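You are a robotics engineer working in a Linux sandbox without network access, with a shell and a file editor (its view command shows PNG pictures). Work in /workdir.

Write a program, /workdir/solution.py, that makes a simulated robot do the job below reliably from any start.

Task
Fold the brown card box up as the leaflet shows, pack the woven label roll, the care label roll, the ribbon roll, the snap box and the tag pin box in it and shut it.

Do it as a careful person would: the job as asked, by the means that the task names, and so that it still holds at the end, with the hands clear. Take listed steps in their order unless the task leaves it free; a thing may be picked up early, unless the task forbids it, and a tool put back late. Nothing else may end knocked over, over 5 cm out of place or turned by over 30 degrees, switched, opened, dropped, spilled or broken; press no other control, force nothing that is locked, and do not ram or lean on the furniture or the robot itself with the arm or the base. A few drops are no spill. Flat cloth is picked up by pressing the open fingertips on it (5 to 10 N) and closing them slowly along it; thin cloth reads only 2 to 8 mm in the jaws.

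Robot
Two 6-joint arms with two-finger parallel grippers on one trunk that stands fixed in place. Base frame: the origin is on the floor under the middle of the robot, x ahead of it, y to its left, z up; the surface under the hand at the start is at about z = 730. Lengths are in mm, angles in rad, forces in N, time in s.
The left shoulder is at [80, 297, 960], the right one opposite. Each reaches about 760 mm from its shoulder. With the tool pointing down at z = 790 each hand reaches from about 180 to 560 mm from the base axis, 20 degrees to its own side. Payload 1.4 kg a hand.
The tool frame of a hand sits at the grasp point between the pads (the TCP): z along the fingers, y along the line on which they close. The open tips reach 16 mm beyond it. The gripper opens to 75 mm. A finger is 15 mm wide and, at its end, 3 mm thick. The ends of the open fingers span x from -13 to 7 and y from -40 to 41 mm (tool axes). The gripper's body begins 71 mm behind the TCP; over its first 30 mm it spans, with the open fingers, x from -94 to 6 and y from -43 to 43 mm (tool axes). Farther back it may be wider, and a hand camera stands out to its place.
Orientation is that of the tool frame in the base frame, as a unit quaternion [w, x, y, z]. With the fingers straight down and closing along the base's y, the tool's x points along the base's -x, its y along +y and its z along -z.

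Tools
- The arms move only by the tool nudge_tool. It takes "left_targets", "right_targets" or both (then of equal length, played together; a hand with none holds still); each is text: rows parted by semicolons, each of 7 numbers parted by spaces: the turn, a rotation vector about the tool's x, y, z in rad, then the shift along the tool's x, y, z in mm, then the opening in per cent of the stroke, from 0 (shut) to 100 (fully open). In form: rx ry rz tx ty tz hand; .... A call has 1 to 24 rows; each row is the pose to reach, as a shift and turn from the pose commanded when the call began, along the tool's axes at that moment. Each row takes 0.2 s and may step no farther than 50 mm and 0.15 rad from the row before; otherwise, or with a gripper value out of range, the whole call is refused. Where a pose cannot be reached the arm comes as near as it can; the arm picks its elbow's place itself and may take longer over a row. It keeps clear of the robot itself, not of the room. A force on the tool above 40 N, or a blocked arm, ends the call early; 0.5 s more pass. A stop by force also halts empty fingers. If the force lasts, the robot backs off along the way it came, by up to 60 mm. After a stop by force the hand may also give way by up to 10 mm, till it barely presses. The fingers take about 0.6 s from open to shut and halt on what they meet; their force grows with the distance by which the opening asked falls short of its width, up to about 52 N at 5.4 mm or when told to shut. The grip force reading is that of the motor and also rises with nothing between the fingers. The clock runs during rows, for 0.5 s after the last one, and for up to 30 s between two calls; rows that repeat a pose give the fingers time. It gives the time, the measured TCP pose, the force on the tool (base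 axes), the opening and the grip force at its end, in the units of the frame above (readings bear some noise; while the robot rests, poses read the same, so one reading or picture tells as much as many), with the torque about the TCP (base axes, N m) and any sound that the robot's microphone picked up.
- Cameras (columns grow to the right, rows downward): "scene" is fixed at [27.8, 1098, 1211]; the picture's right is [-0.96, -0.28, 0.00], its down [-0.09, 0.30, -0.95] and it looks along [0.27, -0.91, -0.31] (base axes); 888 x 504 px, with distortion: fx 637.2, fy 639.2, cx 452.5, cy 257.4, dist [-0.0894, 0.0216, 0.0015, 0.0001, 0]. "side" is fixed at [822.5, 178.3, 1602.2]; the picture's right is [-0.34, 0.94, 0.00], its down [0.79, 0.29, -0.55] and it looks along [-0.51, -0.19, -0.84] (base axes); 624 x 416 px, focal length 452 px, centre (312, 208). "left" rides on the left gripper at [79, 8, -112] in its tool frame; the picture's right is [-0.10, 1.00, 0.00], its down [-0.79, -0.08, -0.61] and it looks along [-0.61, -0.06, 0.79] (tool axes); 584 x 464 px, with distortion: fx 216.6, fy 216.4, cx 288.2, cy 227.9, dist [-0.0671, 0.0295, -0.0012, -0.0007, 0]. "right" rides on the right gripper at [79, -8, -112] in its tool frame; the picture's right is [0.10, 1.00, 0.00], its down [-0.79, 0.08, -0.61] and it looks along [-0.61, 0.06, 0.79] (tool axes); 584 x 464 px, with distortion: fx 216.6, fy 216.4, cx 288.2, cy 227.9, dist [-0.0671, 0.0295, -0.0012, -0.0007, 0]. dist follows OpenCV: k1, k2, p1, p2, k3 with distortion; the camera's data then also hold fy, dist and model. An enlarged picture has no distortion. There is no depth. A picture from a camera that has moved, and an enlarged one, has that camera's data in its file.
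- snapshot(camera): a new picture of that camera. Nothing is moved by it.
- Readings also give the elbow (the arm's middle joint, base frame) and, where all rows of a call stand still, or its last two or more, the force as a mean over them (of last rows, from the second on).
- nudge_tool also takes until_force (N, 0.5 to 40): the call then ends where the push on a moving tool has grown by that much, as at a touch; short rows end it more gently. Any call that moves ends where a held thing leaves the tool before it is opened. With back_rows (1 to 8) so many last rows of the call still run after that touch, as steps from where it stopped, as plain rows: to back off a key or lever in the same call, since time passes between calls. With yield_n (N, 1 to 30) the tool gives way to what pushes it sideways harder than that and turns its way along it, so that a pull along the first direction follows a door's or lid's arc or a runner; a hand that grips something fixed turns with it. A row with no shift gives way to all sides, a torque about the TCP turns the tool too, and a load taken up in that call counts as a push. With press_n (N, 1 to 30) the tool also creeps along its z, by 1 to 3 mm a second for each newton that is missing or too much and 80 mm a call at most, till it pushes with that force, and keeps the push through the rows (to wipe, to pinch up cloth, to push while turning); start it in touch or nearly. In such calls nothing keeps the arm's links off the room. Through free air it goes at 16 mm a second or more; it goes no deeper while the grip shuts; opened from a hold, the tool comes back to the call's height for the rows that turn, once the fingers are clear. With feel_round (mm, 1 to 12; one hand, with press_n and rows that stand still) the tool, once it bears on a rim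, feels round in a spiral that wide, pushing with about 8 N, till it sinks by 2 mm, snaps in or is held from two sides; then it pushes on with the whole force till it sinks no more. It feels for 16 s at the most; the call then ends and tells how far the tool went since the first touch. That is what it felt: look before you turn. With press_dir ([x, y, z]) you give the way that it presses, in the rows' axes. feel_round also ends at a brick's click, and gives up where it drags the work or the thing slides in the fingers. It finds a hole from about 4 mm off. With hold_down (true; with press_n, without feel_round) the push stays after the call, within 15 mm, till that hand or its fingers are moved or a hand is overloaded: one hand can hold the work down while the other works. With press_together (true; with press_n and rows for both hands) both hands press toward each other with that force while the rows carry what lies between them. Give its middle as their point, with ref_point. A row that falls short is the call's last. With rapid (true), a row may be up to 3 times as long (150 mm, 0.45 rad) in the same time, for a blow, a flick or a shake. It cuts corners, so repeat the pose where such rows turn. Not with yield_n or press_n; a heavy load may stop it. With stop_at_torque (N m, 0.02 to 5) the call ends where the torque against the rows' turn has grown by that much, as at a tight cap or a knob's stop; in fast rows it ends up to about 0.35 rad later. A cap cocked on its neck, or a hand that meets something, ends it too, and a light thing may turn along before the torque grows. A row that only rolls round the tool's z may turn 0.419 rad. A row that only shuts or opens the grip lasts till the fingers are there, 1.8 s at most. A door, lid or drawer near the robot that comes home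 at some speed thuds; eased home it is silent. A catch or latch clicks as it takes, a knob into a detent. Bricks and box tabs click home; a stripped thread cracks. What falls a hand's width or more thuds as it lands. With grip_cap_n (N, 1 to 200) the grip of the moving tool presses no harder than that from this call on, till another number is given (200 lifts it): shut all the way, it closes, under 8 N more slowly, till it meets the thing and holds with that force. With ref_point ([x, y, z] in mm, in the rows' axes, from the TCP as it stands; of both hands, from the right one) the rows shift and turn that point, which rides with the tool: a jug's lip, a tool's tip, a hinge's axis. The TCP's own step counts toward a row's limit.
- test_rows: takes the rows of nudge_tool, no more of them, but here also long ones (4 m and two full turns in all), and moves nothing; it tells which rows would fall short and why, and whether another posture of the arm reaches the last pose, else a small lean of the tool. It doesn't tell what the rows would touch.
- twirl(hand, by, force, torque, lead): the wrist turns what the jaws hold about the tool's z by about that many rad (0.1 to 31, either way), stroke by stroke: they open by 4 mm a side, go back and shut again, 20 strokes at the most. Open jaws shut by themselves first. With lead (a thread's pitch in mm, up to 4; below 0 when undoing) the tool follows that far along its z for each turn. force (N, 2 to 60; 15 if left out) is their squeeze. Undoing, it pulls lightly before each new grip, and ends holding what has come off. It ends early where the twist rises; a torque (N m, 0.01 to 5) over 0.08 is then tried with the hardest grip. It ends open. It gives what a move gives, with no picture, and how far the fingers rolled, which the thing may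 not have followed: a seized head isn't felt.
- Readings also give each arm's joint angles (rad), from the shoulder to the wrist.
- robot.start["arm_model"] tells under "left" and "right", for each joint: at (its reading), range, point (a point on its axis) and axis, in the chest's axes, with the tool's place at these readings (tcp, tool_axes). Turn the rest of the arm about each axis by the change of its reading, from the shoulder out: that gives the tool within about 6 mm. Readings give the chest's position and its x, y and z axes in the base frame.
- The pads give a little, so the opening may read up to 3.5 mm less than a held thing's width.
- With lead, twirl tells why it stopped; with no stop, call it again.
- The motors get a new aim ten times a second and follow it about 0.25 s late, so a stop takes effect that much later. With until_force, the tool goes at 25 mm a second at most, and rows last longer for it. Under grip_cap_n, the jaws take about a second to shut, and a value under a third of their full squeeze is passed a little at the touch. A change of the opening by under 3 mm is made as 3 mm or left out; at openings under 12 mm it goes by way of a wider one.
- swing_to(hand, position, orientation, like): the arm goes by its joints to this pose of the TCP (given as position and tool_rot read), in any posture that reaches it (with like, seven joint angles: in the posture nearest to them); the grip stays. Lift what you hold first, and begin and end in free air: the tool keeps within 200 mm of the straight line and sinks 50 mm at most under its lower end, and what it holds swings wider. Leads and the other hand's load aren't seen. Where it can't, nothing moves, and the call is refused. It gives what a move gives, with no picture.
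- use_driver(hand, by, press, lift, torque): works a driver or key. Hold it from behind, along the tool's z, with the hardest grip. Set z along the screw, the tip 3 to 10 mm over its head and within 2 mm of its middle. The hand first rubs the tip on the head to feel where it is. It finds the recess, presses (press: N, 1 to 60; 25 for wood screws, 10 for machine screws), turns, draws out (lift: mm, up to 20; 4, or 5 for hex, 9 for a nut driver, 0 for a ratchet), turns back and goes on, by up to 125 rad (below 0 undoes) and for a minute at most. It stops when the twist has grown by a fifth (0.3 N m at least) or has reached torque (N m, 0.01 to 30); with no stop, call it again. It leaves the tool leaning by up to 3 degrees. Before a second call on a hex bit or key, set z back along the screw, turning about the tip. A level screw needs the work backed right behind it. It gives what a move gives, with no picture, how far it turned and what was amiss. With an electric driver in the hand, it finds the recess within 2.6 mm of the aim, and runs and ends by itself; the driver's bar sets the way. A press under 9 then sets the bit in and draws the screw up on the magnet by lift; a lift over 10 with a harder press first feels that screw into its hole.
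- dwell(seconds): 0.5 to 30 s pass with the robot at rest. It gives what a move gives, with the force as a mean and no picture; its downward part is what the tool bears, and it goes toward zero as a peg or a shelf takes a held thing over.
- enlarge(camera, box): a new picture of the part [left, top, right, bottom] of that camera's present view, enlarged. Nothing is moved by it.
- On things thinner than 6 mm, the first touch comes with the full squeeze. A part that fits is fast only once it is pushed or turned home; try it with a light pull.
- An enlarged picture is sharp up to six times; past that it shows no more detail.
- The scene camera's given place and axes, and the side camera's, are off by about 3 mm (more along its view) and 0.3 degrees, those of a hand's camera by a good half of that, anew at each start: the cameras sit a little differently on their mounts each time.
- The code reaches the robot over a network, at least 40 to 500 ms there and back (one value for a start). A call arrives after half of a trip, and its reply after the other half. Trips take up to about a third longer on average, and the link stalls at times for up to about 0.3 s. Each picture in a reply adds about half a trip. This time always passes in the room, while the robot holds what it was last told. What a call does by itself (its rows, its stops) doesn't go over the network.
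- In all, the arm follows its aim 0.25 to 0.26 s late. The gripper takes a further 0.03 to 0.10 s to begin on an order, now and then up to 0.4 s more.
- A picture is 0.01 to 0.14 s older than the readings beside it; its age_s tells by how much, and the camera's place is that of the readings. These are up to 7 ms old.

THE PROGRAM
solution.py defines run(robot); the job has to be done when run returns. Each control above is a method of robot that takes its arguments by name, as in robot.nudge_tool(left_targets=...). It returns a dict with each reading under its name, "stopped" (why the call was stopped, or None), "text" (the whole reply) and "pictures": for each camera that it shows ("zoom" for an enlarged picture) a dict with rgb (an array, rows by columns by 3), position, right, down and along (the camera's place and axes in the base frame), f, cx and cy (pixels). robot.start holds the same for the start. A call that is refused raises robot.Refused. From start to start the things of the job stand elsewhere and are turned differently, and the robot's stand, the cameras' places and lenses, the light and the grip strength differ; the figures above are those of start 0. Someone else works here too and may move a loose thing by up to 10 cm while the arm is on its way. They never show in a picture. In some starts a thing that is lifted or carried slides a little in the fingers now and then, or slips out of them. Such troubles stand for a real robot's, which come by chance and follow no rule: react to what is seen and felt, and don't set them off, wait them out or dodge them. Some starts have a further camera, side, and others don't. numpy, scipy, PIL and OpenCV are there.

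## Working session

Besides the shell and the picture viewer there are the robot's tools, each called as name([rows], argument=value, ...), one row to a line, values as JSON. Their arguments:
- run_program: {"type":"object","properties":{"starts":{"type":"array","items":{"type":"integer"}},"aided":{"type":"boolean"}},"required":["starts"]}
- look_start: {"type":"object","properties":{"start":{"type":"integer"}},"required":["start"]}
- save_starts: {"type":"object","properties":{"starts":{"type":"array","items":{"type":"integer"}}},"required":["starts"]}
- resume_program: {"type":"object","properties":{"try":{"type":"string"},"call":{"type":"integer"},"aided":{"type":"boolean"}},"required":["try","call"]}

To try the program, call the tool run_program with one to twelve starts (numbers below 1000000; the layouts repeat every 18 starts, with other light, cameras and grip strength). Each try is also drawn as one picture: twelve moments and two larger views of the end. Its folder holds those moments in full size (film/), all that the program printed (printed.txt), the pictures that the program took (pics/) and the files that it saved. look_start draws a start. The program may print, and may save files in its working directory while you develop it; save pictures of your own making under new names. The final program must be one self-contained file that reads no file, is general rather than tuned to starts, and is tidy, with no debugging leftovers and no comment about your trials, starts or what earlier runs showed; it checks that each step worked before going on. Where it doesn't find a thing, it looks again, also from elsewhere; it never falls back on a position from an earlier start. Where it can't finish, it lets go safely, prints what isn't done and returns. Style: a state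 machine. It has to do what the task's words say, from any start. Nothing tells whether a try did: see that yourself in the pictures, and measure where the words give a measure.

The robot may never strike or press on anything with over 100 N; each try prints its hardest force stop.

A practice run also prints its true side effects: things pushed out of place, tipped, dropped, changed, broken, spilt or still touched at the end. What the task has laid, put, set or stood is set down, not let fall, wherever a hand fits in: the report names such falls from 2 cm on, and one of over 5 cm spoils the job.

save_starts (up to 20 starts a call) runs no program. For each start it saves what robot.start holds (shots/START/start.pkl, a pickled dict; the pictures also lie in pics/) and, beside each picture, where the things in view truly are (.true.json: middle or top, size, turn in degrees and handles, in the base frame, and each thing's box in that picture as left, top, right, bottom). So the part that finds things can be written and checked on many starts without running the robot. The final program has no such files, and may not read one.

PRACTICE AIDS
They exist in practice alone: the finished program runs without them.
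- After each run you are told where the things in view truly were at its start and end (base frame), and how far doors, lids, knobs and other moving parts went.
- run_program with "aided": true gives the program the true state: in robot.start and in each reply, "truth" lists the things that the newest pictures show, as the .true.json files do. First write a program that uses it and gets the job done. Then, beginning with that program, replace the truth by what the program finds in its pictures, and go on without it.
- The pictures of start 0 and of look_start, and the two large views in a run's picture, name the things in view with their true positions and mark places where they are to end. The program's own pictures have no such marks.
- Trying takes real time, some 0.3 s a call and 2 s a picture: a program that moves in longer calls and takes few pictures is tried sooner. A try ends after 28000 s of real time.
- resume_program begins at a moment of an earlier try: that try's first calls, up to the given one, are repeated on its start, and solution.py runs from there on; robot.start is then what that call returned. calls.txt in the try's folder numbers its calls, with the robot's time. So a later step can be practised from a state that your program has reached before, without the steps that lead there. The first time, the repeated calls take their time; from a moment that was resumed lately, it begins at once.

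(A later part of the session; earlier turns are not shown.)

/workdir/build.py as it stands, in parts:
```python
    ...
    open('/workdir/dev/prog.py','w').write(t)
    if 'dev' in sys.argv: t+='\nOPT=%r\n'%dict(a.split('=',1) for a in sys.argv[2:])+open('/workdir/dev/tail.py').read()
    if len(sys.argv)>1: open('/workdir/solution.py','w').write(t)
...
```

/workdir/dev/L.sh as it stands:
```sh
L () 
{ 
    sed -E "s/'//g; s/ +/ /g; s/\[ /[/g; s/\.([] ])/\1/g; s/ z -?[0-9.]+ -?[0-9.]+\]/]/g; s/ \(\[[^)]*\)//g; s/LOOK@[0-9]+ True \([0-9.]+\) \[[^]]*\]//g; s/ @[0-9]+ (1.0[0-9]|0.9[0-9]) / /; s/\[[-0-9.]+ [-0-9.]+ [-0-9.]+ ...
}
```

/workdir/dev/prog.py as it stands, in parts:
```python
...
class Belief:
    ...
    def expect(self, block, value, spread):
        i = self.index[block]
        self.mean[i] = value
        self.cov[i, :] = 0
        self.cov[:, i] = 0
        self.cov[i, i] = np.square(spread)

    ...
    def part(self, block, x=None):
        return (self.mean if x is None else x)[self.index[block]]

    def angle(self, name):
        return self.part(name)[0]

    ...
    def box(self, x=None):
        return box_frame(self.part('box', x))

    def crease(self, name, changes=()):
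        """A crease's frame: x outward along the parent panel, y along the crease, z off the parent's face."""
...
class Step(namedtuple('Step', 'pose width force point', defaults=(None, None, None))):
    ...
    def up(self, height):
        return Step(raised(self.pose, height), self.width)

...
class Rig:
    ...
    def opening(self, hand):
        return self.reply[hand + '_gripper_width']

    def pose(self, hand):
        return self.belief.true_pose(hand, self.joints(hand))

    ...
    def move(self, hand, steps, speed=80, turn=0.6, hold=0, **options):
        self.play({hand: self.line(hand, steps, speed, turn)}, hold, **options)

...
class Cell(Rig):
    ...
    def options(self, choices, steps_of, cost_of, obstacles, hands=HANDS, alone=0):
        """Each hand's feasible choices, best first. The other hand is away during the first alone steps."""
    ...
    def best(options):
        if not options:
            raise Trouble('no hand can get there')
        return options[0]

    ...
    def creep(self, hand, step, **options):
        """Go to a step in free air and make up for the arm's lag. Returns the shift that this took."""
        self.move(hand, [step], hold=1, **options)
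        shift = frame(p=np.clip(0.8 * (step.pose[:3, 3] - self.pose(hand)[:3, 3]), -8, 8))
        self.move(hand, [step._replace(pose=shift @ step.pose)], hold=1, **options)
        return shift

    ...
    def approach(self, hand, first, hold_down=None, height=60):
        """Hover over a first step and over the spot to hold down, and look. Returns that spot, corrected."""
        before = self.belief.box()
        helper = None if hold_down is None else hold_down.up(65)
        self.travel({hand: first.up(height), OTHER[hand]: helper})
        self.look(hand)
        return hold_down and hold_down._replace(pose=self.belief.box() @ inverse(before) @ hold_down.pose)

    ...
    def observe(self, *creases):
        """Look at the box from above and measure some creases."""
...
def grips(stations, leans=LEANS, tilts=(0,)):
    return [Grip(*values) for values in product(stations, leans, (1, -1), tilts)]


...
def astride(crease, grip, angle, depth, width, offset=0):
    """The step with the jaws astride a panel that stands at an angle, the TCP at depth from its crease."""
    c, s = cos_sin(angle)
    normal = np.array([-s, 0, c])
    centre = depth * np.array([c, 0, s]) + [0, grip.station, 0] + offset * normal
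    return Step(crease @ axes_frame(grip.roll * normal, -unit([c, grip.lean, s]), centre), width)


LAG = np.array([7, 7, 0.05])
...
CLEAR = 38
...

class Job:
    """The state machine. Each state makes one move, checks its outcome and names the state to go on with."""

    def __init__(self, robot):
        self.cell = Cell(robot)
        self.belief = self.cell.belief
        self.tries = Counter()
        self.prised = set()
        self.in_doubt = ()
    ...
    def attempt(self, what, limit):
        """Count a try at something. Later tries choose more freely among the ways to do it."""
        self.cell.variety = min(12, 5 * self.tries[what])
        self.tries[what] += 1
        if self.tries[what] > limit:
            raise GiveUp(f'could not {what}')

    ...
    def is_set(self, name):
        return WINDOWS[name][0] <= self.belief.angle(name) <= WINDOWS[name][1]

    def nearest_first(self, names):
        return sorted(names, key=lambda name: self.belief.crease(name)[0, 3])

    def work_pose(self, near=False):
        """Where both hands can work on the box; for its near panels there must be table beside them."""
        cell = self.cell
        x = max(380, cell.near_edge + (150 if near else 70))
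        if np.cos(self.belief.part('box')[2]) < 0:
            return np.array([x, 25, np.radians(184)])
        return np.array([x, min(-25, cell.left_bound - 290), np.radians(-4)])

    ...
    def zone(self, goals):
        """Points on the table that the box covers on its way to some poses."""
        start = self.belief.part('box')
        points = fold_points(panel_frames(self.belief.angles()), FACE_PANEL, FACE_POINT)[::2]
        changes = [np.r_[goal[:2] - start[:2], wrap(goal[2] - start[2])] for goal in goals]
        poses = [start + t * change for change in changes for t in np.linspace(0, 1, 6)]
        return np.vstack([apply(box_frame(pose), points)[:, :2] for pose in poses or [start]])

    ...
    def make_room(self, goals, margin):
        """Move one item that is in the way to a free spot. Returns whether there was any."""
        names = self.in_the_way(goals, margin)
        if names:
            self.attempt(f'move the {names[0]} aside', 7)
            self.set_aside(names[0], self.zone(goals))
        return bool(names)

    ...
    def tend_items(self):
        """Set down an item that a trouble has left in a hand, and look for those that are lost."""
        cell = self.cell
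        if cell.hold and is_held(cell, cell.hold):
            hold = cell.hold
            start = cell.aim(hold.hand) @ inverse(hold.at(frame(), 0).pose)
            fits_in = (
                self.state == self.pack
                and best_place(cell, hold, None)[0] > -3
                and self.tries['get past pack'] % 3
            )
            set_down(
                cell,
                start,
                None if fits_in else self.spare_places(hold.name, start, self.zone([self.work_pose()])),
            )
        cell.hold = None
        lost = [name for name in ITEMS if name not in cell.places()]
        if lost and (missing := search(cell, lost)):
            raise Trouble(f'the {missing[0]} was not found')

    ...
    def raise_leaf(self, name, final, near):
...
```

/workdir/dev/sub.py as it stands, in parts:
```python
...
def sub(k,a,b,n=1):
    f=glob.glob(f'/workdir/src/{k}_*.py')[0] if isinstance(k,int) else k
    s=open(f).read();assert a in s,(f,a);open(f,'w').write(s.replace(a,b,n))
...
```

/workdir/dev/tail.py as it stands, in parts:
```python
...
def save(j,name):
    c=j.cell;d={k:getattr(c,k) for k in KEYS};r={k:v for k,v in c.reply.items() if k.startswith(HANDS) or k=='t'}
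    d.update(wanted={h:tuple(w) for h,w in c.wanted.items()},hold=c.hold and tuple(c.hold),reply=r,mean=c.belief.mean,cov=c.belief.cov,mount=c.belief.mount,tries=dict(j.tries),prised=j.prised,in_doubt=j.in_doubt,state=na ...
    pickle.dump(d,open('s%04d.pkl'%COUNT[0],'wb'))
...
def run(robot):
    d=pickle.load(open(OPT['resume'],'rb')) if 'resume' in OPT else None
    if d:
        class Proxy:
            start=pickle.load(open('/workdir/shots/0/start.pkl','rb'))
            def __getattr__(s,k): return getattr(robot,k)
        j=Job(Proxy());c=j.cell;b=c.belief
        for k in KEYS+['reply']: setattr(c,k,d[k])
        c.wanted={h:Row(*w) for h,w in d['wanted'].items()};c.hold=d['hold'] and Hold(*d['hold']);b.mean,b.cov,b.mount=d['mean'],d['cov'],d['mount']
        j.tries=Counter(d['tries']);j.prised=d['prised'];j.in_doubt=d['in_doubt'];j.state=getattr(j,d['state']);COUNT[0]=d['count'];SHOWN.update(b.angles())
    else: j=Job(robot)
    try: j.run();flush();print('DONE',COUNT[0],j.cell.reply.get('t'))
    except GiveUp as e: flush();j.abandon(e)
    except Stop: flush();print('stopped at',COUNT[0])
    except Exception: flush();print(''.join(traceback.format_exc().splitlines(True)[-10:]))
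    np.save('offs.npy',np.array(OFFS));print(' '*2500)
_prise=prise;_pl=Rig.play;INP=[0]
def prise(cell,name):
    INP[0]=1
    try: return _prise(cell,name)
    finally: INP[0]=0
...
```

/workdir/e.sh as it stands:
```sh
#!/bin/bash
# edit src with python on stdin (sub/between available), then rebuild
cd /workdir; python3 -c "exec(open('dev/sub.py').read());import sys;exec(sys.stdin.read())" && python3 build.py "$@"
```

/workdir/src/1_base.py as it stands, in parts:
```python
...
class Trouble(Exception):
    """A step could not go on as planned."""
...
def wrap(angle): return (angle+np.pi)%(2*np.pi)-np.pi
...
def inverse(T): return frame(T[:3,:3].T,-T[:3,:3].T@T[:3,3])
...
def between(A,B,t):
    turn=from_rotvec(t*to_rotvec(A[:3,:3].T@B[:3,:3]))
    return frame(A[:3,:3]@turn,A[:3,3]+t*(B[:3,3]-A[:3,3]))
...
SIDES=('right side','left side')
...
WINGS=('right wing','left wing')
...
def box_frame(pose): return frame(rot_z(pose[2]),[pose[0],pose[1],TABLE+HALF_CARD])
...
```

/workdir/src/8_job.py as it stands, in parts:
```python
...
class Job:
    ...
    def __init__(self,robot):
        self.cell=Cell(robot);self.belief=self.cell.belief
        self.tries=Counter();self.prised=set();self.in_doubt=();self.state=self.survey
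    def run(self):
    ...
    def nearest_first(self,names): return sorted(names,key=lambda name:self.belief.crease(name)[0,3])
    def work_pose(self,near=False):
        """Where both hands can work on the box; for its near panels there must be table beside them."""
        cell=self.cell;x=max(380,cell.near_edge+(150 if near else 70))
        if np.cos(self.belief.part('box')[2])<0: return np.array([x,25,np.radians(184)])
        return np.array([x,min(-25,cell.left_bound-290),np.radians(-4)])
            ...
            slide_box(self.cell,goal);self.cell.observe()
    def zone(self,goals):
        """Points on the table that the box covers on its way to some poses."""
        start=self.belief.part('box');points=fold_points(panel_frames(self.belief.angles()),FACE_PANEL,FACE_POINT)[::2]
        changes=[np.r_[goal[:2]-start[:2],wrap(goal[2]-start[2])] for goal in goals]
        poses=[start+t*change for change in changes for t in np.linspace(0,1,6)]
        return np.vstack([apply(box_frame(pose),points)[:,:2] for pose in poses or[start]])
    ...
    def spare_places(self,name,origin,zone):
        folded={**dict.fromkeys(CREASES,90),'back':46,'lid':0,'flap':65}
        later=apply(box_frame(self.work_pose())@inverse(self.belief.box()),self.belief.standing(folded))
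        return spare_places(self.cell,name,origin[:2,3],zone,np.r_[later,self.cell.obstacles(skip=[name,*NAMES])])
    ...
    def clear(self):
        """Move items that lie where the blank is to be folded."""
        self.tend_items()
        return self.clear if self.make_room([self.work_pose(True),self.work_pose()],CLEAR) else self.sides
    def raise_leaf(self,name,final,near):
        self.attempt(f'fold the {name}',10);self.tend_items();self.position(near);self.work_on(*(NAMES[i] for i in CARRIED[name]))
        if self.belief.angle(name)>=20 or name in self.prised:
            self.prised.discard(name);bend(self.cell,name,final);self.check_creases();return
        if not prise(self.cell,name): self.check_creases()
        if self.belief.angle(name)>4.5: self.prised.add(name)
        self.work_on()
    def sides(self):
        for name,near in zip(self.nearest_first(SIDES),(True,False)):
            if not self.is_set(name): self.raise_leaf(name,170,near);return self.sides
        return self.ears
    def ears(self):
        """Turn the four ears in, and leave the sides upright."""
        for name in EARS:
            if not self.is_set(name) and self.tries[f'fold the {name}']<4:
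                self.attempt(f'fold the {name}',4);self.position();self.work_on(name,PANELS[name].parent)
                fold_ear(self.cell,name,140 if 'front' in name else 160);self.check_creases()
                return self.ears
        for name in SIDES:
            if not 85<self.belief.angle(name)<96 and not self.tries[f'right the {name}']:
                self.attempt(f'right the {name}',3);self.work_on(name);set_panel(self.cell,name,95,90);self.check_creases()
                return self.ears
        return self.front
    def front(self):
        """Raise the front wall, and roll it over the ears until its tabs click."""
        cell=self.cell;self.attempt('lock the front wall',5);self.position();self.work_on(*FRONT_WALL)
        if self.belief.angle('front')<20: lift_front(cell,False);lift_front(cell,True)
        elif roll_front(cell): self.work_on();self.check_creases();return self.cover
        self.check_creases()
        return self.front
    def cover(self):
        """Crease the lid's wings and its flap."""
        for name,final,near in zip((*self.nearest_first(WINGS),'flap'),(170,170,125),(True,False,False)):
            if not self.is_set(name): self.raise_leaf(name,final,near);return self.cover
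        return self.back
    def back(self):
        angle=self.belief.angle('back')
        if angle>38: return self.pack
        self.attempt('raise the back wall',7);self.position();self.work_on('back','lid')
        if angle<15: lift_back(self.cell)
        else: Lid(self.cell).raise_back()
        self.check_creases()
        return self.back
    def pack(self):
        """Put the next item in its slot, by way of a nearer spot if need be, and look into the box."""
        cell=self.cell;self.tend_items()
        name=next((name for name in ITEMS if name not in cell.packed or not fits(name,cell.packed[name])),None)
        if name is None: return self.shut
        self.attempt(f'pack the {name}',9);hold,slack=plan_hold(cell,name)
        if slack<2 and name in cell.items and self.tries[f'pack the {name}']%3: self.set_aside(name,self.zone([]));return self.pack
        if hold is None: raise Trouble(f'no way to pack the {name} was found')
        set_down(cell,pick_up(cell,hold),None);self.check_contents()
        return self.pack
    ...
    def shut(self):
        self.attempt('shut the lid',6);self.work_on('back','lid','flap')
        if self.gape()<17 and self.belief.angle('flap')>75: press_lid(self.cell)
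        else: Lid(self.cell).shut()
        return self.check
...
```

```bash
cd /workdir; cat dev/scan.py dev/dry.py dev/hooks.py; sed -n '/^class Belief/,$p' src/2_pictures.py
```

```text
"""python3 dev/scan.py yaw part: planner slack for each op over box poses"""
import sys;A=sys.argv[1:];sys.argv=sys.argv[:1];__name__='x';exec(open('/workdir/dev/dry.py').read())
class Done(Exception): pass
def stop(*a,**k): raise Done
Cell.travel=stop;flush=lambda:LINE.clear()
CH=[];_o=_opt
def _opt(o): CH.append(o.choice);_o(o)
def ops(near,far):
    a={}
    def st(**k): a.update({x.replace('_',' '):v for x,v in k.items()})
    for s in(near,far):
        yield s[0]+'Sp',dict(a),lambda c:prise(c,s+' side');a[s+' side']=8
        yield s[0]+'Sb',dict(a),lambda c:bend(c,s+' side',170);a[s+' side']=87
    for e in EARS:
        yield ''.join(w[0] for w in e.split()),dict(a),lambda c:fold_ear(c,e,140 if'front'in e else 160);a[e]=80 if'front'in e else 94
    for s in(near,far): yield s[0]+'Set',dict(a),lambda c:set_panel(c,s+' side',95,90)
    yield'lift',dict(a),lambda c:lift_front(c,True);st(front=45,top=5)
    yield'roll',dict(a),roll_front;st(front=89,top=86,inner=93)
    for s in(near,far):
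        yield s[0]+'Wp',dict(a),lambda c:prise(c,s+' wing');a[s+' wing']=8
        yield s[0]+'Wb',dict(a),lambda c:bend(c,s+' wing',170);a[s+' wing']=94
    yield'Fp',dict(a),lambda c:prise(c,'flap');st(flap=8)
    yield'Fb',dict(a),lambda c:bend(c,'flap',125);st(flap=65)
    yield'lb',dict(a),lift_back;st(back=27)
    yield'rb',dict(a),lambda c:Lid(c).take_up(False);st(back=46)
    yield'shut',dict(a),lambda c:Lid(c).take_up(True)
poses=eval(A[0]);only=A[1].split(',') if len(A)>1 else None;head=True
for x,y,yaw in poses:
    j=fresh(4);c=j.cell;c.near_edge=200;c.far_bound=700;c.left_bound=260;c.right_bound=-430;row=[];names=[]
    for n,a,f in ops(*(('right','left') if np.cos(np.radians(yaw))<0 else('left','right'))):
        if only and n not in only: continue
        c.belief.expect('box',[x,y,np.radians(yaw)],1);c.belief.expect('creases',[a.get(k,0) for k in CREASES],1);SLACKS.clear();CH.clear();lean=0
        try: f(c)
        except Done: v=min(SLACKS);lean=abs(getattr(CH[0],'lean',0))/.15
        except Trouble: v=-99
        row.append('%4.0f%s'%(v,' ,;!'[int(round(lean))]));names.append('%4s '%n)
    if head: print(' '*12,*names);head=False
    print('%4d%4d%4d'%(x,y,yaw),*row,flush=True)
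"""python3 dev/dry.py N...: kinematic dry run of dev/prog.py with perfect sight"""
import sys,pickle,json,glob,traceback,time
exec(compile(open('/workdir/dev/prog.py').read(),'/workdir/dev/prog.py','exec'));exec(open('/workdir/dev/hooks.py').read())
def things(n):
    return{t['name']:t for f in sorted(glob.glob(f'/workdir/shots/{n}/pics/*.true.json')) for t in json.load(open(f))['things']}
class Fake:
    class Refused(Exception): pass
    def __init__(s,n):
        s.start=pickle.load(open(f'/workdir/shots/{n}/start.pkl','rb'));s.things=things(n);s.rows=s.calls=s.pics=0
        s.items={k:frame(rot_z(np.radians(t['yaw'])),[*t['centre'][:2],TABLE]) for k,t in s.things.items() if k in ITEMS}
def call(s,name,**a):
    f=s.robot;f.calls+=1;r=dict(s.reply,stopped=None,text='')
    for h in HANDS:
        if h+'_targets' in a: f.rows+=a[h+'_targets'].count(';')/(1+(OTHER[h]+'_targets' in a))+1
        q=s.wanted[h].q;T=forward(h,q);w=s.wanted[h].width
        r.update({h+'_position':T[:3,3],h+'_tool_rot':np.roll(Rotation.from_matrix(T[:3,:3]).as_quat(),1),h+'_joint angles':np.insert(q,2,0),h+'_gripper_width':w or 58})
    if a.get('grip_cap_n')==11: s.clicks=2
    s.reply=r;return r
Rig.call=call
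class P:
    joints=None;camera='scene';reported=frame(p=[400,0,1000])
def snapshot(s,c): s.robot.pics+=1;return P
Rig.snapshot=snapshot
Belief.fit=lambda *a,**k:1
Belief.locate=lambda s,*a:(np.r_[F.things['brown card box']['centre'][:2],np.radians(F.things['brown card box']['yaw'])],1)
Cell.measure=lambda *a:True
is_held=lambda *a:True
def spot_items(cell,p,names,*a): return{n:(1.3,F.items[n]) for n in names}
around(None,'set_down',lambda r,cell,*a:F.items.update(cell.places()))
def fresh(n):
    global F;F=Fake(n);return Job(F)
if __name__=='__main__':
    for n in map(int,sys.argv[1:]):
        t=time.time();j=fresh(n)
        try: j.run()
        except GiveUp as e: flush();print('GIVEUP',e)
        except Exception: flush();print(''.join(traceback.format_exc().splitlines(True)[-8:]))
        flush();print(f'== {n}: calls {F.calls} rows {F.rows:.0f} pics {F.pics} cpu {time.time()-t:.0f} edge {j.cell.near_edge:.0f}')
# logging hooks shared by the dry run and by dev builds (exec'd in the program's namespace)
import time as _time
np.set_printoptions(precision=1,suppress=True,linewidth=200)
def short(v):
    if isinstance(v,(float,np.floating)): return '%.3g'%v
    if isinstance(v,np.ndarray): return '['+' '.join('%.0f'%x for x in v[:3,3])+' z %.1f %.1f]'%tuple(v[:2,2]) if v.shape==(4,4) else 'R' if v.shape==(3,3) else str(v)
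    if isinstance(v,(tuple,list)): return '('+','.join(map(short,v[:5]))+')'
    return str(v)
LINE=[]
def note(*a): LINE.append(' '.join(map(short,a)))
def flush():
    if LINE: print(' '.join(LINE));LINE.clear()
def logged(name):
    f=globals()[name]
    def g(cell,*a,**k):
        flush();note('>',name,*[x for x in a if not isinstance(x,list)][:2]);r=f(cell,*a,**k)
        if isinstance(r,(bool,np.bool_,list)): note('=',r)
        return r
    globals()[name]=g
for _n in'slide_box prise bend fold_ear set_panel lift_front roll_front lift_back pick_up set_down search'.split(): logged(_n)
def around(owner,name,after=None,before=None,static=False):
    f=globals()[name] if owner is None else getattr(owner,name)
    def g(*a,**k):
        if before: before(*a)
        r=f(*a,**k)
        if after: after(r,*a)
        return r
    if owner is None: globals()[name]=g
    else: setattr(owner,name,staticmethod(g) if static else g)
SLACKS=[]
def _opt(o): SLACKS.append(o.slack);note(o.hand[0].upper(),'s%.0f'%o.slack,o.choice)
around(Cell,'best',lambda r,*a:_opt(r),static=True)
around(Cell,'team',lambda r,*a:(_opt(r[0]),_opt(r[1]),SLACKS.append(r[2]-20),note('gap%.0f'%r[2])),static=True)
around(None,'plan_hold',lambda r,*a:(flush(),note('hold',a[1],'spot' if len(a)>2 else 'slot',r[0] and r[0][1:],'s%.0f'%r[1])))
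around(None,'carry_way',lambda r,c,h,*a:note('way n%d zmax%.0f s%.0f'%(len(r),max(s.pose[2,3] for s in r)-753,c.rate(h.hand,r,c.obstacles())[0]),'to',a[1]))
around(Lid,'take_up',before=lambda s,sh:(flush(),note('> lid',sh)))
around(Cell,'withdraw',before=lambda s:(flush(),note('> withdraw')))
_travel=Cell.travel;_gap=Cell.route_gap
def travel(s,goals):
    G=[];s.route_gap=lambda *a:(G.append(_gap(s,*a)),G[-1])[1]
    try: _travel(s,goals)
    finally: del s.route_gap
    if max(G)<6: note('ROUTE%.0f'%max(G))
Cell.travel=travel
class Belief:
    """A Gaussian estimate of the arms' errors, the cameras' errors, the box's pose and its creases."""
    def __init__(self,start):
        blocks={'stand':[0.004,0.015,0.004,2,2,3],'scene':[0.005]*3+[3]*3,'box':[100,100,1],'lift':[0.002,0.002,0.3],'creases':[0.3]*len(CREASES)}
        for hand in HANDS:
            blocks['offset '+hand]=[0.012,0.015,0.015,0.03,0.035,0.025]
            blocks['mount '+hand]=[0.003]*3+[1.5]*3
            blocks['slack '+hand]=[0.002]*3+[0.005]*3
        ends=np.cumsum([len(block) for block in blocks.values()])
        self.index=dict(zip(blocks,np.split(np.arange(ends[-1]),ends[:-1])))
        self.index.update(zip(CREASES,self.index['creases'][:,None]))
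        self.prior=np.concatenate(list(blocks.values()));self.mean=np.zeros(ends[-1]);self.cov=np.diag(self.prior**2)
        self.mount={hand:inverse(read_pose(start,hand))@camera_frame(start['pictures'][hand]) for hand in HANDS}
    def expect(self,block,value,spread):
        i=self.index[block];self.mean[i]=value;self.cov[i,:]=0;self.cov[:,i]=0;self.cov[i,i]=np.square(spread)
    def loosen(self,block,spread):
        i=self.index[block];self.cov[i,i]+=np.square(spread)
    def part(self,block,x=None): return (self.mean if x is None else x)[self.index[block]]
    def angle(self,name): return self.part(name)[0]
    def angles(self,x=None): return dict(zip(CREASES,self.part('creases',x)))
    def box(self,x=None): return box_frame(self.part('box',x))
    def crease(self,name,changes=()):
        """A crease's frame: x outward along the parent panel, y along the crease, z off the parent's face."""
        parent,pivot,axis,_=PANELS[name];axis=np.array([*axis,0.0]);outward=np.cross(UP,axis)
        corners=outline_of(name);ends=corners[np.abs((corners-[*pivot,0])@outward)<0.1]
        return self.box()@panel_frames({**self.angles(),**dict(changes)})[parent]@axes_frame(-axis,UP,ends.mean(0))
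    def standing(self,changes=(),skip=()):
        """Points on those parts of the box that rise above the table."""
        points=fold_points(panel_frames({**self.angles(),**dict(changes)}),FACE_PANEL,FACE_POINT)
        kept=(points[:,2]>6)&~np.isin(FACE_PANEL,[NAMES.index(name) for name in skip])
        return apply(self.box(),points[kept])
    def stand(self,x=None):
        chest=frame(p=[60,0,960]);return chest@twist_frame(self.part('stand',x))@inverse(chest)
    def joint_error(self,hand,q,x=None):
        T,points,axes=arm_chain(hand,q);centre=(points[4]+T[:3,3])/2
        return self.part('offset '+hand,x)+SAG*(np.cross(centre-points,-UP)*axes).sum(1)/300
    def true_pose(self,hand,q,x=None,slack=0):
        return self.stand(x)@forward(hand,q+self.joint_error(hand,q,x)+slack)
    def motor_angles(self,hand,T):
        q=solve_arm(hand,inverse(self.stand())@T)
        return None if q is None else q-self.joint_error(hand,q)
    def picture(self,camera,shot):
        picture=Picture(camera,shot)
        if camera in HANDS:
            picture.joints=solve_arm(camera,picture.reported@inverse(self.mount[camera]))
            self.expect('slack '+camera,0,self.part('slack '+camera,self.prior))
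        return picture
    def camera(self,picture,x=None):
        name=picture.camera
        if picture.joints is None: return picture.reported@twist_frame(self.part('scene',x))
        hand=self.true_pose(name,picture.joints,x,self.part('slack '+name,x))
        return hand@self.mount[name]@twist_frame(self.part('mount '+name,x))
    def view(self,picture,x=None):
        """The box's frame as the picture's camera sees it."""
        roll,pitch,lift=self.part('lift',x)
        return inverse(self.camera(picture,x))@self.box(x)@twist_frame([roll,pitch,0,0,0,lift])
    def linearise(self,picture,x,panels,points,normals):
        """The pixels of some rim points, and how they move along their normals with the state."""
        view=self.view(picture,x);frames=panel_frames(self.angles(x))
        folded=fold_points(frames,panels,points);seen=apply(view,folded);pixels=picture.project(seen)
        slope=np.stack([((picture.project(seen+0.05*e)-pixels)*normals).sum(1)/0.05 for e in np.eye(3)],1)
        twist_slope=np.c_[np.cross(seen,slope),slope];J=np.zeros((len(panels),len(x)));name=picture.camera
        blocks=['scene'] if picture.joints is None else ['stand','offset '+name,'mount '+name,'slack '+name]
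        for i in np.concatenate([self.index[block] for block in blocks+['box','lift']]):
            nudged=x.copy();nudged[i]+=1e-5;D=self.view(picture,nudged)@inverse(view)
            J[:,i]=twist_slope@np.r_[D[2,1],D[0,2],D[1,0],D[:3,3]]/1e-5
        for crease in CREASES:
            moved=np.isin(panels,CARRIED[crease]);T=frames[crease];panel=PANELS[crease]
            swing=np.cross(T[:3,:3]@[*panel.axis,0],folded[moved]-apply(T,[*panel.pivot,0]))
            J[moved,self.index[crease][0]]=np.radians((swing*(slope[moved]@view[:3,:3])).sum(1))
        return pixels,J
    def fit(self,pictures,reaches=(20,13,8,5,4,3),least=0.55):
        """Fit the box's outline. The result is kept if that share of it matches; the share is returned."""
        x=self.mean.copy();prior=np.linalg.inv(self.cov)
        for reach in reaches:
            matches=[];unhidden=0
            for picture in pictures:
                panels,points,pixels,normals,weights=picture.silhouette(self.view(picture,x),self.angles(x))
                if len(panels)<6: continue
                offsets,found,free=picture.card_edges(pixels,normals,reach);unhidden+=free.sum()
                targets=pixels+normals*offsets[:,None]
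                if found.sum()>3: matches.append((picture,*(a[found] for a in(panels,points,normals,targets,weights))))
            for width in(max(0.8,reach/2.5),max(0.8,reach/4.5)):
                information=prior.copy();gradient=prior@(x-self.mean);matched=0
                for picture,panels,points,normals,targets,weights in matches:
                    pixels,J=self.linearise(picture,x,panels,points,normals);miss=((pixels-targets)*normals).sum(1)
                    trust=weights/(1+(miss/width)**2)**2/(4*width**2)
                    information+=J.T@(J*trust[:,None]);gradient+=J.T@(trust*miss);matched+=(np.abs(miss)<1.5).sum()
                x=x-np.linalg.solve(information,gradient)
        share=matched/max(unhidden,50)
        if share>=least:
            cov=np.linalg.inv(information);self.mean,self.cov=x,(cov+cov.T)/2
        return share
    def scan(self,pictures,creases):
        """Try all angles of some creases, starting from what is expected and from other guesses."""
        views=[self.view(picture) for picture in pictures];expected=self.angles();scores={}
        panels=[i for name in creases for i in CARRIED[name]]
        def score(angles):
            if angles not in scores:
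                frames=panel_frames({**expected,**dict(zip(creases,angles))})
                surprise=sum(min(1,abs(angle-expected[name])/30) for name,angle in zip(creases,angles))
                scores[angles]=sum(picture.agreement(view,frames,panels) for picture,view in zip(pictures,views))-surprise
            return scores[angles]
        def improved(angles,values_of):
            for i,name in enumerate(creases):
                angles=max((angles[:i]+(value,)+angles[i+1:] for value in values_of(name,angles[i])),key=score)
            return angles
        def anywhere(name,angle): return[angle,*range(-45 if name in EARS else 0,126,5)]
        def nearby(name,angle): return range(max(angle-4,-60 if name in EARS else 0),angle+5)
        guesses={tuple(round(expected[name]) for name in creases),(0,)*len(creases),(50,)*len(creases),(90,)*len(creases)}
        if 'back' in creases:
            mixes=[{**expected,'back':back,'lid':lid} for back,lid in product(range(10,91,8),range(0,91,8))]
            guesses.update(sorted((tuple(round(mix[name]) for name in creases) for mix in mixes),key=score)[-3:])
        best=max((improved(improved(improved(guess,nearby),anywhere),nearby) for guess in guesses),key=score)
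        for name,angle in zip(creases,improved(improved(best,anywhere),nearby)): self.expect(name,angle,1.5)
    def locate(self,pictures,turn=np.pi):
        """Search the table for the box's outline, turned by up to turn. Returns its pose and the fit."""
        step,corner,shape,half=4,np.array([-180,-760]),(380,300),80
        pose=self.part('box');frames=panel_frames(self.angles());layers=[]
        for picture in pictures:
            camera=self.camera(picture);pixels,_=picture.plan_view(camera,corner,shape,step,TABLE)
            eye=apply(inverse(self.box()),camera[:3,3]);shadow=np.zeros((2*half+1,)*2,np.uint8)
            for name in NAMES:
                points=apply(frames[name],outline_of(name));stretch=eye[2]/np.maximum(eye[2]-points[:,2:],30)
                cv2.fillPoly(shadow,[np.int32((eye+(points-eye)*stretch)[:,:2]/step+half+0.5)],1)
            template=2.0*shadow-cv2.dilate(shadow,np.ones((11,11),np.uint8))
            layers.append((sample((2*picture.card-1)*picture.free,pixels),np.float32(template)))
        best=(-np.inf,pose)
        for yaw in pose[2]+np.arange(-turn,turn+0.01,0.05):
            M=cv2.getRotationMatrix2D((half,half),-np.degrees(yaw),1)
            score=sum(cv2.matchTemplate(seen,cv2.warpAffine(template,M,template.shape),cv2.TM_CCORR) for seen,template in layers)
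            _,peak,_,at=cv2.minMaxLoc(score)
            if peak>best[0]: best=(peak,np.r_[corner+step*(np.array(at)+half),yaw])
        return best[1],best[0]/sum(np.abs(template).sum() for _,template in layers)
```

```bash
cd /workdir; . dev/L.sh; for s in 7 11 15; do L runs/077_start$s 250 | tail -8; echo; done; python3 dev/scan.py "[(372,40,184),(382,40,184),(365,25,184),(385,55,184),(395,55,184),(375,40,190),(375,40,178)]" lSp,lSb,rfe,lfe,rbe,lbe,lift,roll,lSet,rSet
```

```text
> set_down  way n15 zmax34 s20 to [453 -329 730]
> slide_box  L s25 ((0,-140),left,0,0,9) R s25 ((0,200),right,0.25,0,9) gap204  461,25,-173 
> bend right side 170 R s25 (25,-0.15,1,0.35) L s22 gap27 STOP@157 stopped in row 7 (right hand): the force
sides: stopped: stopped in row 7 (right hand): the force on the tool passed its limit at 40 N (the readings are from after the stop); the commanded pose is now the measured one
> withdraw  461,24,-173 rs=-0/0 rfe=2/0 rbe=2/0
[166]> bend right side 170 R s24 (25,-0.15,1,0.35) L s22 gap29  467,25,-170 rs=2 rfe=1/0 rbe=0/0
[180]> bend right side 170 R s25 (25,0,1,0.35) L s10 gap34  474,21,-166 rs=-1/0 rfe=2/0 rbe=1/0
[194]stopped at 194

> withdraw  399,-25,-3 ls=3 lfe=0/1 lbe=1/1
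[176]> bend left side 170 L s25 (0,0.15,-1,0.22) R s25 gap34  411,-17,-9  ls=1/0 lfe=1/1 lbe=4/1
[190]hold ribbon roll spot (right,37,0.524) s14
> pick_up (ribbon roll,right,37,0.524) ITEM@193 rr 2.07 [-1 11] 0 ITEM@195 rr 1.96 [-2 12] 0
> set_down  way n15 zmax34 s18 to [505 -233 730]
> slide_box  R s25 ((0,-140),right,0,0,9) L s25 ((0,200),left,0,0,9) gap167  386,-24,-6 
> bend left side 170 R s25 (25,-0.15,1,0.22) L s21 gap32  396,-28,0 ls=-0 lfe=2/0 lbe=2/1
[231]stopped at 231

[104]> bend right side 170 R s25 (25,-0.3,1,0.35) L s25 gap29  485,34,183  rs=2 rfe=-0/0 rbe=-0/0
[118]> bend right side 170 R s25 (25,-0.15,1,0.35) L s15 gap35  493,34,186 rs=3 rfe=-1/0 rbe=-1/0
[132]> bend right side 170 R s25 (0,-0.15,1,0.35) L s8 gap31  504,27,191 rs=2/0 rfe=-1/0 rbe=-1/0
[146]> slide_box  L s25 ((0,-140),left,0,0,9) R s25 ((0,200),right,0.25,0,9) gap205  492,25,188 
> bend right side 170 R s22 (25,-0.15,1,0.35) L s16 gap34  501,24,192  rs=4/0 rfe=-1/0 rbe=-2/0
[171]> slide_box  L s25 ((0,-140),left,0,0,9) R s25 ((0,165),right,0.25,0,9) gap167  491,25,189 
> bend right side 170 R s25 (25,0,1,0.35) L s9 gap39  502,18,194  rs=3/0 rfe=1/1 rbe=-1/0
[196]stopped at 196

              lSp   lSb   rfe   lfe   rbe   lbe  rSet  lSet  lift  roll 
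 372  40 184   25,   11,   18    24    21    19    25    25;   13    15 
 382  40 184   25,   12,   19    24    13    17    25    25;   13    10 
 365  25 184   25,   12,   17    24    25    20    25    25;   14    21 
 385  55 184   25,   11,   16    23    12    25    25    25;    7     7;
 395  55 184   21,   11,   20    18    25    25    25    25;    7     4,
 375  40 190   25,   12,   20    25    24    15    25    25;   14,   19 
 375  40 178   23,    9,   10    18    25    12    25    25;   20    15 
```

```bash
cd /workdir; grep -n -A1 "^ITEMS=" src/1_base.py | cut -c1-420; ./e.sh dev until=cover resume=/workdir/runs/072_start15/s0088.pkl <<'EOF'
sub(6,'def prise(cell,name):','''def tow_box(cell,goal):
    """Take the locked front wall by its faces, and draw the box to a pose."""
    belief=cell.belief;wall=inverse(belief.box())@belief.crease('front');start=belief.part('box')
    def at(grip,pose,width): return astride(box_frame(pose)@wall,grip,90,41,width,3)
    def key_steps(grip): return[step for pose in(start,goal) for step in(at(grip,pose,34),at(grip,pose,34).up(50))]
    goal=np.r_[goal[:2],start[2]+wrap(goal[2]-start[2])];choices=grips((-30,0,30),(-0.5,-0.25,0,0.25,0.5))
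    plan=cell.best(cell.options(choices,key_steps,lambda grip:30*grip.lean**2+abs(grip.station)/10,np.zeros((0,3))))
    hand,grip=plan.hand,plan.choice
    cell.approach(hand,at(grip,start,34),height=50);start=belief.part('box')
    cell.move(hand,[at(grip,start,34)],hold=1);cell.move(hand,[at(grip,start,0)],hold=5,grip_cap_n=20)
    if cell.opening(hand)<3: raise Trouble('the front wall was missed')
    cell.move(hand,[at(grip,pose,0) for pose in np.linspace(start,goal,4)[1:]],70,0.3)
    end=at(grip,goal,34);end=end._replace(pose=cell.creep(hand,end._replace(width=0))@end.pose)
    cell.move(hand,[end]*4+[end.up(60)]);belief.expect('box',goal,LAG)
def prise(cell,name):''')
between(8,'    def work_pose(self,near=False):','    def zone(self,goals):','''    def work_pose(self,stage):
        """Where the box is to lie for a stage, turned the way that is nearer to how it lies now."""
        cell=self.cell;least_x,from_edge,y=STAGES[stage];x=max(least_x,cell.near_edge+from_edge)
        if np.cos(self.belief.part('box')[2])<0: return np.array([x,y,np.radians(185)])
        return np.array([x,min(-y,cell.left_bound-290),np.radians(-5)])
    def position(self,stage):
        """Bring the box to its place for a stage. Once there, it may drift farther while the work goes well."""
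        goal=self.work_pose(stage);leeway=1.7 if stage==self.stage and not self.cell.variety else 1
        for _ in range(5):
            x,y,turn=self.belief.part('box')-goal;near=stage.startswith('near')
            if -13*leeway<x<(12+18*near)*leeway and abs(y)<20*leeway and abs(wrap(turn))<0.1*leeway: break
            if self.make_room([goal],CLEAR-12): continue
            (tow_box if self.belief.angle('top')>75 else slide_box)(self.cell,goal);self.cell.observe();leeway*=1.15
        self.stage=stage
''')
sub(8,'class Job:','''"# Where the box lies for each stage: its least x, its least distance from the table's edge, and how far it lies to the side that its front faces. Panels on the robot's side need table under their edges."
STAGES={'near side':(380,150,25),'walls':(374,48,33),'near wing':(380,150,100),'cover':(378,55,105),'contents':(380,70,25)}
class Job:''')
sub(8,"self.in_doubt=();self.state=self.survey","self.in_doubt=();self.stage=None;self.state=self.survey")
sub(8,"box_frame(self.work_pose())@inverse","box_frame(self.work_pose('contents'))@inverse")
sub(8,"self.zone([self.work_pose()])","self.zone([self.work_pose('contents')])")
sub(8,"self.make_room([self.work_pose(True),self.work_pose()],CLEAR)","self.make_room([self.work_pose('near side'),self.work_pose('walls')],CLEAR)")
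sub(8,"def raise_leaf(self,name,final,near):","def raise_leaf(self,name,final,stage):")
sub(8,"self.tend_items();self.position(near);","self.tend_items();self.position(stage);")
sub(8,"""for name,near in zip(self.nearest_first(SIDES),(True,False)):
            if not self.is_set(name): self.raise_leaf(name,170,near);""","""for name,stage in zip(self.nearest_first(SIDES),('near side','walls')):
            if not self.is_set(name): self.raise_leaf(name,170,stage);""")
sub(8,"self.attempt(f'fold the {name}',4);self.position();","self.attempt(f'fold the {name}',4);self.position('walls');")
sub(8,"self.attempt('lock the front wall',5);self.position();","self.attempt('lock the front wall',5);self.position('walls');")
sub(8,"""for name,final,near in zip((*self.nearest_first(WINGS),'flap'),(170,170,125),(True,False,False)):
            if not self.is_set(name): self.raise_leaf(name,final,near);""","""for name,final,stage in zip((*self.nearest_first(WINGS),'flap'),(170,170,125),('near wing','cover','cover')):
            if not self.is_set(name): self.raise_leaf(name,final,stage);""")
sub(8,"self.attempt('raise the back wall',7);self.position();","self.attempt('raise the back wall',7);self.position('contents');")
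sub(8,"self.attempt(f'pack the {name}',9);hold","self.attempt(f'pack the {name}',9);self.position('contents');hold")
sub(8,"self.attempt('shut the lid',6);self.work_on","self.attempt('shut the lid',6);self.position('contents');self.work_on")
sub('dev/hooks.py',"'slide_box prise","'slide_box tow_box prise")
sub('dev/tail.py',"in_doubt=j.in_doubt,state=name","in_doubt=j.in_doubt,stage=j.stage,state=name")
sub('dev/tail.py',"j.in_doubt=d['in_doubt'];","j.in_doubt=d['in_doubt'];j.stage=d.get('stage');")
EOF
cat dev/sub.py; python3 dev/dry.py 15 | cut -c1-170
```

```text
149:ITEMS={'woven label roll':Item((46,46),18,True,'black',ROLL_SLOTS),'care label roll':Item((46,46),20,True,'white',ROLL_SLOTS),'ribbon roll':Item((42,42),17,True,'red',ROLL_SLOTS),
150- 'snap box':Item((52,36),20,False,'blue',CARTON_SLOTS),'tag pin box':Item((52,36),20,False,'green',CARTON_SLOTS)}
3285 lines; long: [1043, 1171, 2594, 2884]
import glob
def sub(k,a,b,n=1):
    f=glob.glob(f'/workdir/src/{k}_*.py')[0] if isinstance(k,int) else k
    s=open(f).read();assert a in s,(f,a);open(f,'w').write(s.replace(a,b,n))
def between(k,a,z,b):
    f=glob.glob(f'/workdir/src/{k}_*.py')[0] if isinstance(k,int) else k
    s=open(f).read();i=s.index(a);j=s.index(z,i) if z else len(s);open(f,'w').write(s[:i]+b+s[j:])
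> search = ()
hold care label roll spot (right,37,5.5) s14
> pick_up (care label roll,right,37,5.5)
> set_down [622 -61 730 z 0.0 0.0] way n14 zmax34 s25 to [594 -329 730 z 0.0 0.0]
hold woven label roll spot (right,0,0.524) s14
> pick_up (woven label roll,right,0,0.524)
> set_down [568 -239 730 z 0.0 0.0] way n6 zmax35 s25 to [498 -317 730 z 0.0 0.0]
> slide_box [475.8  25.    3.2] L s25 ((0,-140),left,0.25,0,9) R s25 ((0,200),right,0,0,9) gap77
> prise right side L s25 (0,0,-1,0) = True
> bend right side 170 R s25 (25,-0.15,1,0.2) L s24 ([470 116 747 z -0.2 -0.4],16.6) gap30
> slide_box [374.   33.    3.2] L s25 ((0,-140),left,0,0,9) R s25 ((0,200),right,0,0,9) gap186
> prise left side L s25 (25,-0.15,1,0) = True
> bend left side 170 L s15 (25,-0.15,1,0.12) R s25 ([382 -57 748 z 0.0 0.3],17.3) gap31
> fold_ear right front ear 140 L s25 (R,0.4,20.9) R s25 ([437 -112 749 z 0.0 0.0],0.65) gap47
> fold_ear left front ear 140 L s25 (R,0.8,13.5) R s25 ([387 -116 749 z 0.0 0.0],0) gap59
> fold_ear right back ear 160 R s25 (R,0,21.9) L s25 ([366 128 749 z 0.0 -0.0],0.65) gap37
> fold_ear left back ear 160 R s25 (R,0.4,23.6) L s25 ([366 128 749 z 0.0 -0.0],1.3) gap42
> lift_front False L s25 (0,0,1,0) R s25 ([409 4 749 z 0.2 0.2],2.65) gap36
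> lift_front True L s25 (0,0,1,0) R s25 ([378 -17 748 z 0.0 0.3],6.49) gap35
> roll_front L s25 (0,0,1,0) R s25 ([377 -10 748 z 0.0 0.3],15.1) gap39 = True
> tow_box [475.8 100.    3.2] L s25 (0,0,-1,0)
> prise right wing R s25 (0,0,1,0) = True
> bend right wing 170 L s25 (0,0.3,-1,0.2) R s1 ([567 -123 747 z 0.1 0.5],6.65) gap18
> tow_box [380.8 105.    3.2] L s25 (0,0,-1,0)
> prise left wing R s22 (-26,0.15,-1,0) = True
> bend left wing 170 R s16 (-26,0.15,1,0.12) L s23 ([352 -18 749 z 0.2 -0.2],3.3) gap27
> prise flap R s25 (0,0,-1,0) = True
> bend flap 125 R s25 (-55,0.15,-1,0.2) L s21 ([449 -12 747 z -0.1 -0.5],33.2) gap28
> tow_box [395.8  25.    3.2] L s25 (0,0,-1,0)
> lift_back R s25 (right wing,-15,-1) L s25 ([428 30 747 z -0.1 -0.5],6.65) gap29
> lid False R s25 (0,0,-1,0) L s25 (0,0,-1,0) gap117
hold woven label roll slot (right,0,0.524) s14
> pick_up (woven label roll,right,0,0.524)
> set_down [498 -317 730 z 0.0 0.0] None way n27 zmax130 s8 to [342 -4 733 z 0.0 0.0]
hold care label roll slot (right,16,5.76) s14
> pick_up (care label roll,right,16,5.76)
> set_down [594 -329 730 z 0.0 0.0] None way n23 zmax90 s8 to [398 -1 733 z 0.0 0.0]
hold ribbon roll slot (left,37,6.02) s6
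> pick_up (ribbon roll,left,37,6.02)
> set_down [673 123 730 z 0.0 0.0] None way n13 zmax61 s11 to [454 6 733 z 0.0 0.0]
hold snap box slot (left,37,3.14) s-9
hold snap box spot (left,47,3.14) s14
> pick_up (snap box,left,47,3.14)
> set_down [687 231 730 z 0.0 0.0] way n6 zmax32 s23 to [594 235 730 z 0.0 0.0]
hold snap box slot (left,24,4.71) s8
> pick_up (snap box,left,24,4.71)
> set_down [594 235 730 z 0.0 0.0] None way n15 zmax62 s14 to [356 49 733 z 0.0 0.0]
hold tag pin box slot (left,42,0) s-12
hold tag pin box spot (left,47,0) s14
> pick_up (tag pin box,left,47,0)
> set_down [679 311 730 z 0.0 0.0] way n8 zmax32 s25 to [546 283 730 z 0.0 0.0]
hold tag pin box slot (left,0,4.71) s14
> pick_up (tag pin box,left,0,4.71)
> set_down [546 283 730 z 0.0 0.0] None way n13 zmax62 s25 to [431 55 733 z 0.0 0.0]
> lid True R s25 (0,0,-1,0) L s1 (40,0,-1,0) gap87
== 15: calls 465 rows 3023 pics 116 cpu 35 edge 326
```

```bash
cd /workdir; python3 build.py dev until=pack resume=/workdir/runs/072_start15/s0088.pkl; nohup python3 dev/scan.py "[(476,y,w) for y in (40,70,100,130,160) for w in (175,185,195)]+[(430,y,185) for y in (70,100,130)]" rWp,rWb > /tmp/scan1.txt 2>&1 &
```

```text
3285 lines; long: [1043, 1171, 2594, 2884]
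```

resume_program(try="072_start15", call=88, aided=true)

```text
start 15: the program ran to its end; ended at 908 s after 416 calls; force stops 0; side effects: none; picture: runs/078_start15/film.png
truly, at the start (base frame, mm): brown card box middle [483.0, 127.0, 731.0], turned 164.0 degrees; woven label roll middle [568.0, -239.0, 739.0], turned 81.0 degrees; brown card box inside top [482.0, 126.0, 733.0], turned 164.0 degrees; care label roll middle [622.0, -61.0, 740.0], turned 75.0 degrees; ribbon roll middle [673.0, 123.0, 738.0], turned 0.0 degrees; snap box middle [687.0, 231.0, 740.0], turned 176.0 degrees; tag pin box middle [679.0, 311.0, 740.0], turned 26.0 degrees; brown card box right lid wing middle [329.0, -11.0, 731.0], turned to 0.0 degrees (shut 90.0, open 0.0); brown card box lid flap middle [412.0, -115.0, 731.0], turned to 0.0 degrees (shut 90.0, open 0.0); brown card box right front ear middle [394.0, 249.0, 731.0], turned to -0.0 degrees (shut 90.0, open 0.0); brown card box lid middle [434.0, -39.0, 731.0], turned to -0.0 degrees (shut 90.0, open 0.0); brown card box right side middle [368.0, 161.0, 731.0], turned to 0.0 degrees (shut 90.0, open 0.0); brown card box right back ear middle [344.0, 75.0, 731.0], turned to 0.0 degrees (shut 90.0, open 0.0); brown card box back wall middle [458.0, 42.0, 731.0], turned to -0.0 degrees (shut 90.0, open 0.0); brown card box front wall middle [508.0, 213.0, 731.0], turned to -0.0 degrees (shut 90.0, open 0.0); brown card box left lid wing middle [538.0, -72.0, 731.0], turned to 0.0 degrees (shut 90.0, open 0.0)
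truly, at the end (base frame, mm): brown card box middle [395.0, 28.0, 731.0], turned -175.0 degrees; woven label roll middle [417.0, -314.0, 739.0], turned 172.0 degrees; brown card box inside top [395.0, 26.0, 733.0], turned -175.0 degrees; care label roll middle [512.0, -314.0, 740.0], turned 45.0 degrees; ribbon roll middle [673.0, 123.0, 738.0], turned 0.0 degrees; snap box middle [687.0, 231.0, 740.0], turned 176.0 degrees; tag pin box middle [679.0, 311.0, 740.0], turned 26.0 degrees; brown card box lid flap middle [413.0, -159.0, 864.0], turned to 54.0 degrees (shut 90.0, open 0.0); brown card box lid middle [409.0, -116.0, 804.0], turned to 0.6 degrees (shut 90.0, open 0.0); brown card box right lid wing middle [316.0, -116.0, 818.0], turned to 89.9 degrees (shut 90.0, open 0.0); brown card box wall top middle [389.0, 91.0, 777.0], turned to 85.9 degrees (shut 90.0, open 0.0); brown card box left lid wing middle [497.0, -98.0, 818.0], turned to 97.4 degrees (shut 90.0, open 0.0); brown card box inner wall middle [389.0, 87.0, 755.0], turned to 93.2 degrees (shut 90.0, open 0.0); brown card box front wall middle [388.0, 94.0, 754.0], turned to 89.4 degrees (shut 90.0, open 0.0); brown card box right front ear middle [321.0, 85.0, 754.0], turned to 89.6 degrees (shut 90.0, open 0.0); brown card box left front ear middle [457.0, 98.0, 754.0], turned to 89.6 degrees (shut 90.0, open 0.0)
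truly, parts that move: brown card box right lid wing turns from 90 (shut) to 0 (open) degrees: 0 at the start, 0 to 172 on the way, 89.9 at the end; brown card box lid flap turns from 90 (shut) to 0 (open) degrees: 0 at the start, 0 to 107.8 on the way, 54 at the end; brown card box right front ear turns from 90 (shut) to 0 (open) degrees: -0 at the start, -26.6 to 148.9 on the way, 89.6 at the end; brown card box lid turns from 90 (shut) to 0 (open) degrees: -0 at the start, -2.9 to 14.8 on the way, 0.6 at the end; brown card box right side turns from 90 (shut) to 0 (open) degrees: 0 at the start, 0 to 148.9 on the way, 89 at the end; brown card box right back ear turns from 90 (shut) to 0 (open) degrees: 0 at the start, -26.8 to 172 on the way, 93.4 at the end; brown card box back wall turns from 90 (shut) to 0 (open) degrees: -0 at the start, -1 to 18.5 on the way, 18.5 at the end; brown card box front wall turns from 90 (shut) to 0 (open) degrees: -0 at the start, -0.8 to 98.1 on the way, 89.4 at the end
```

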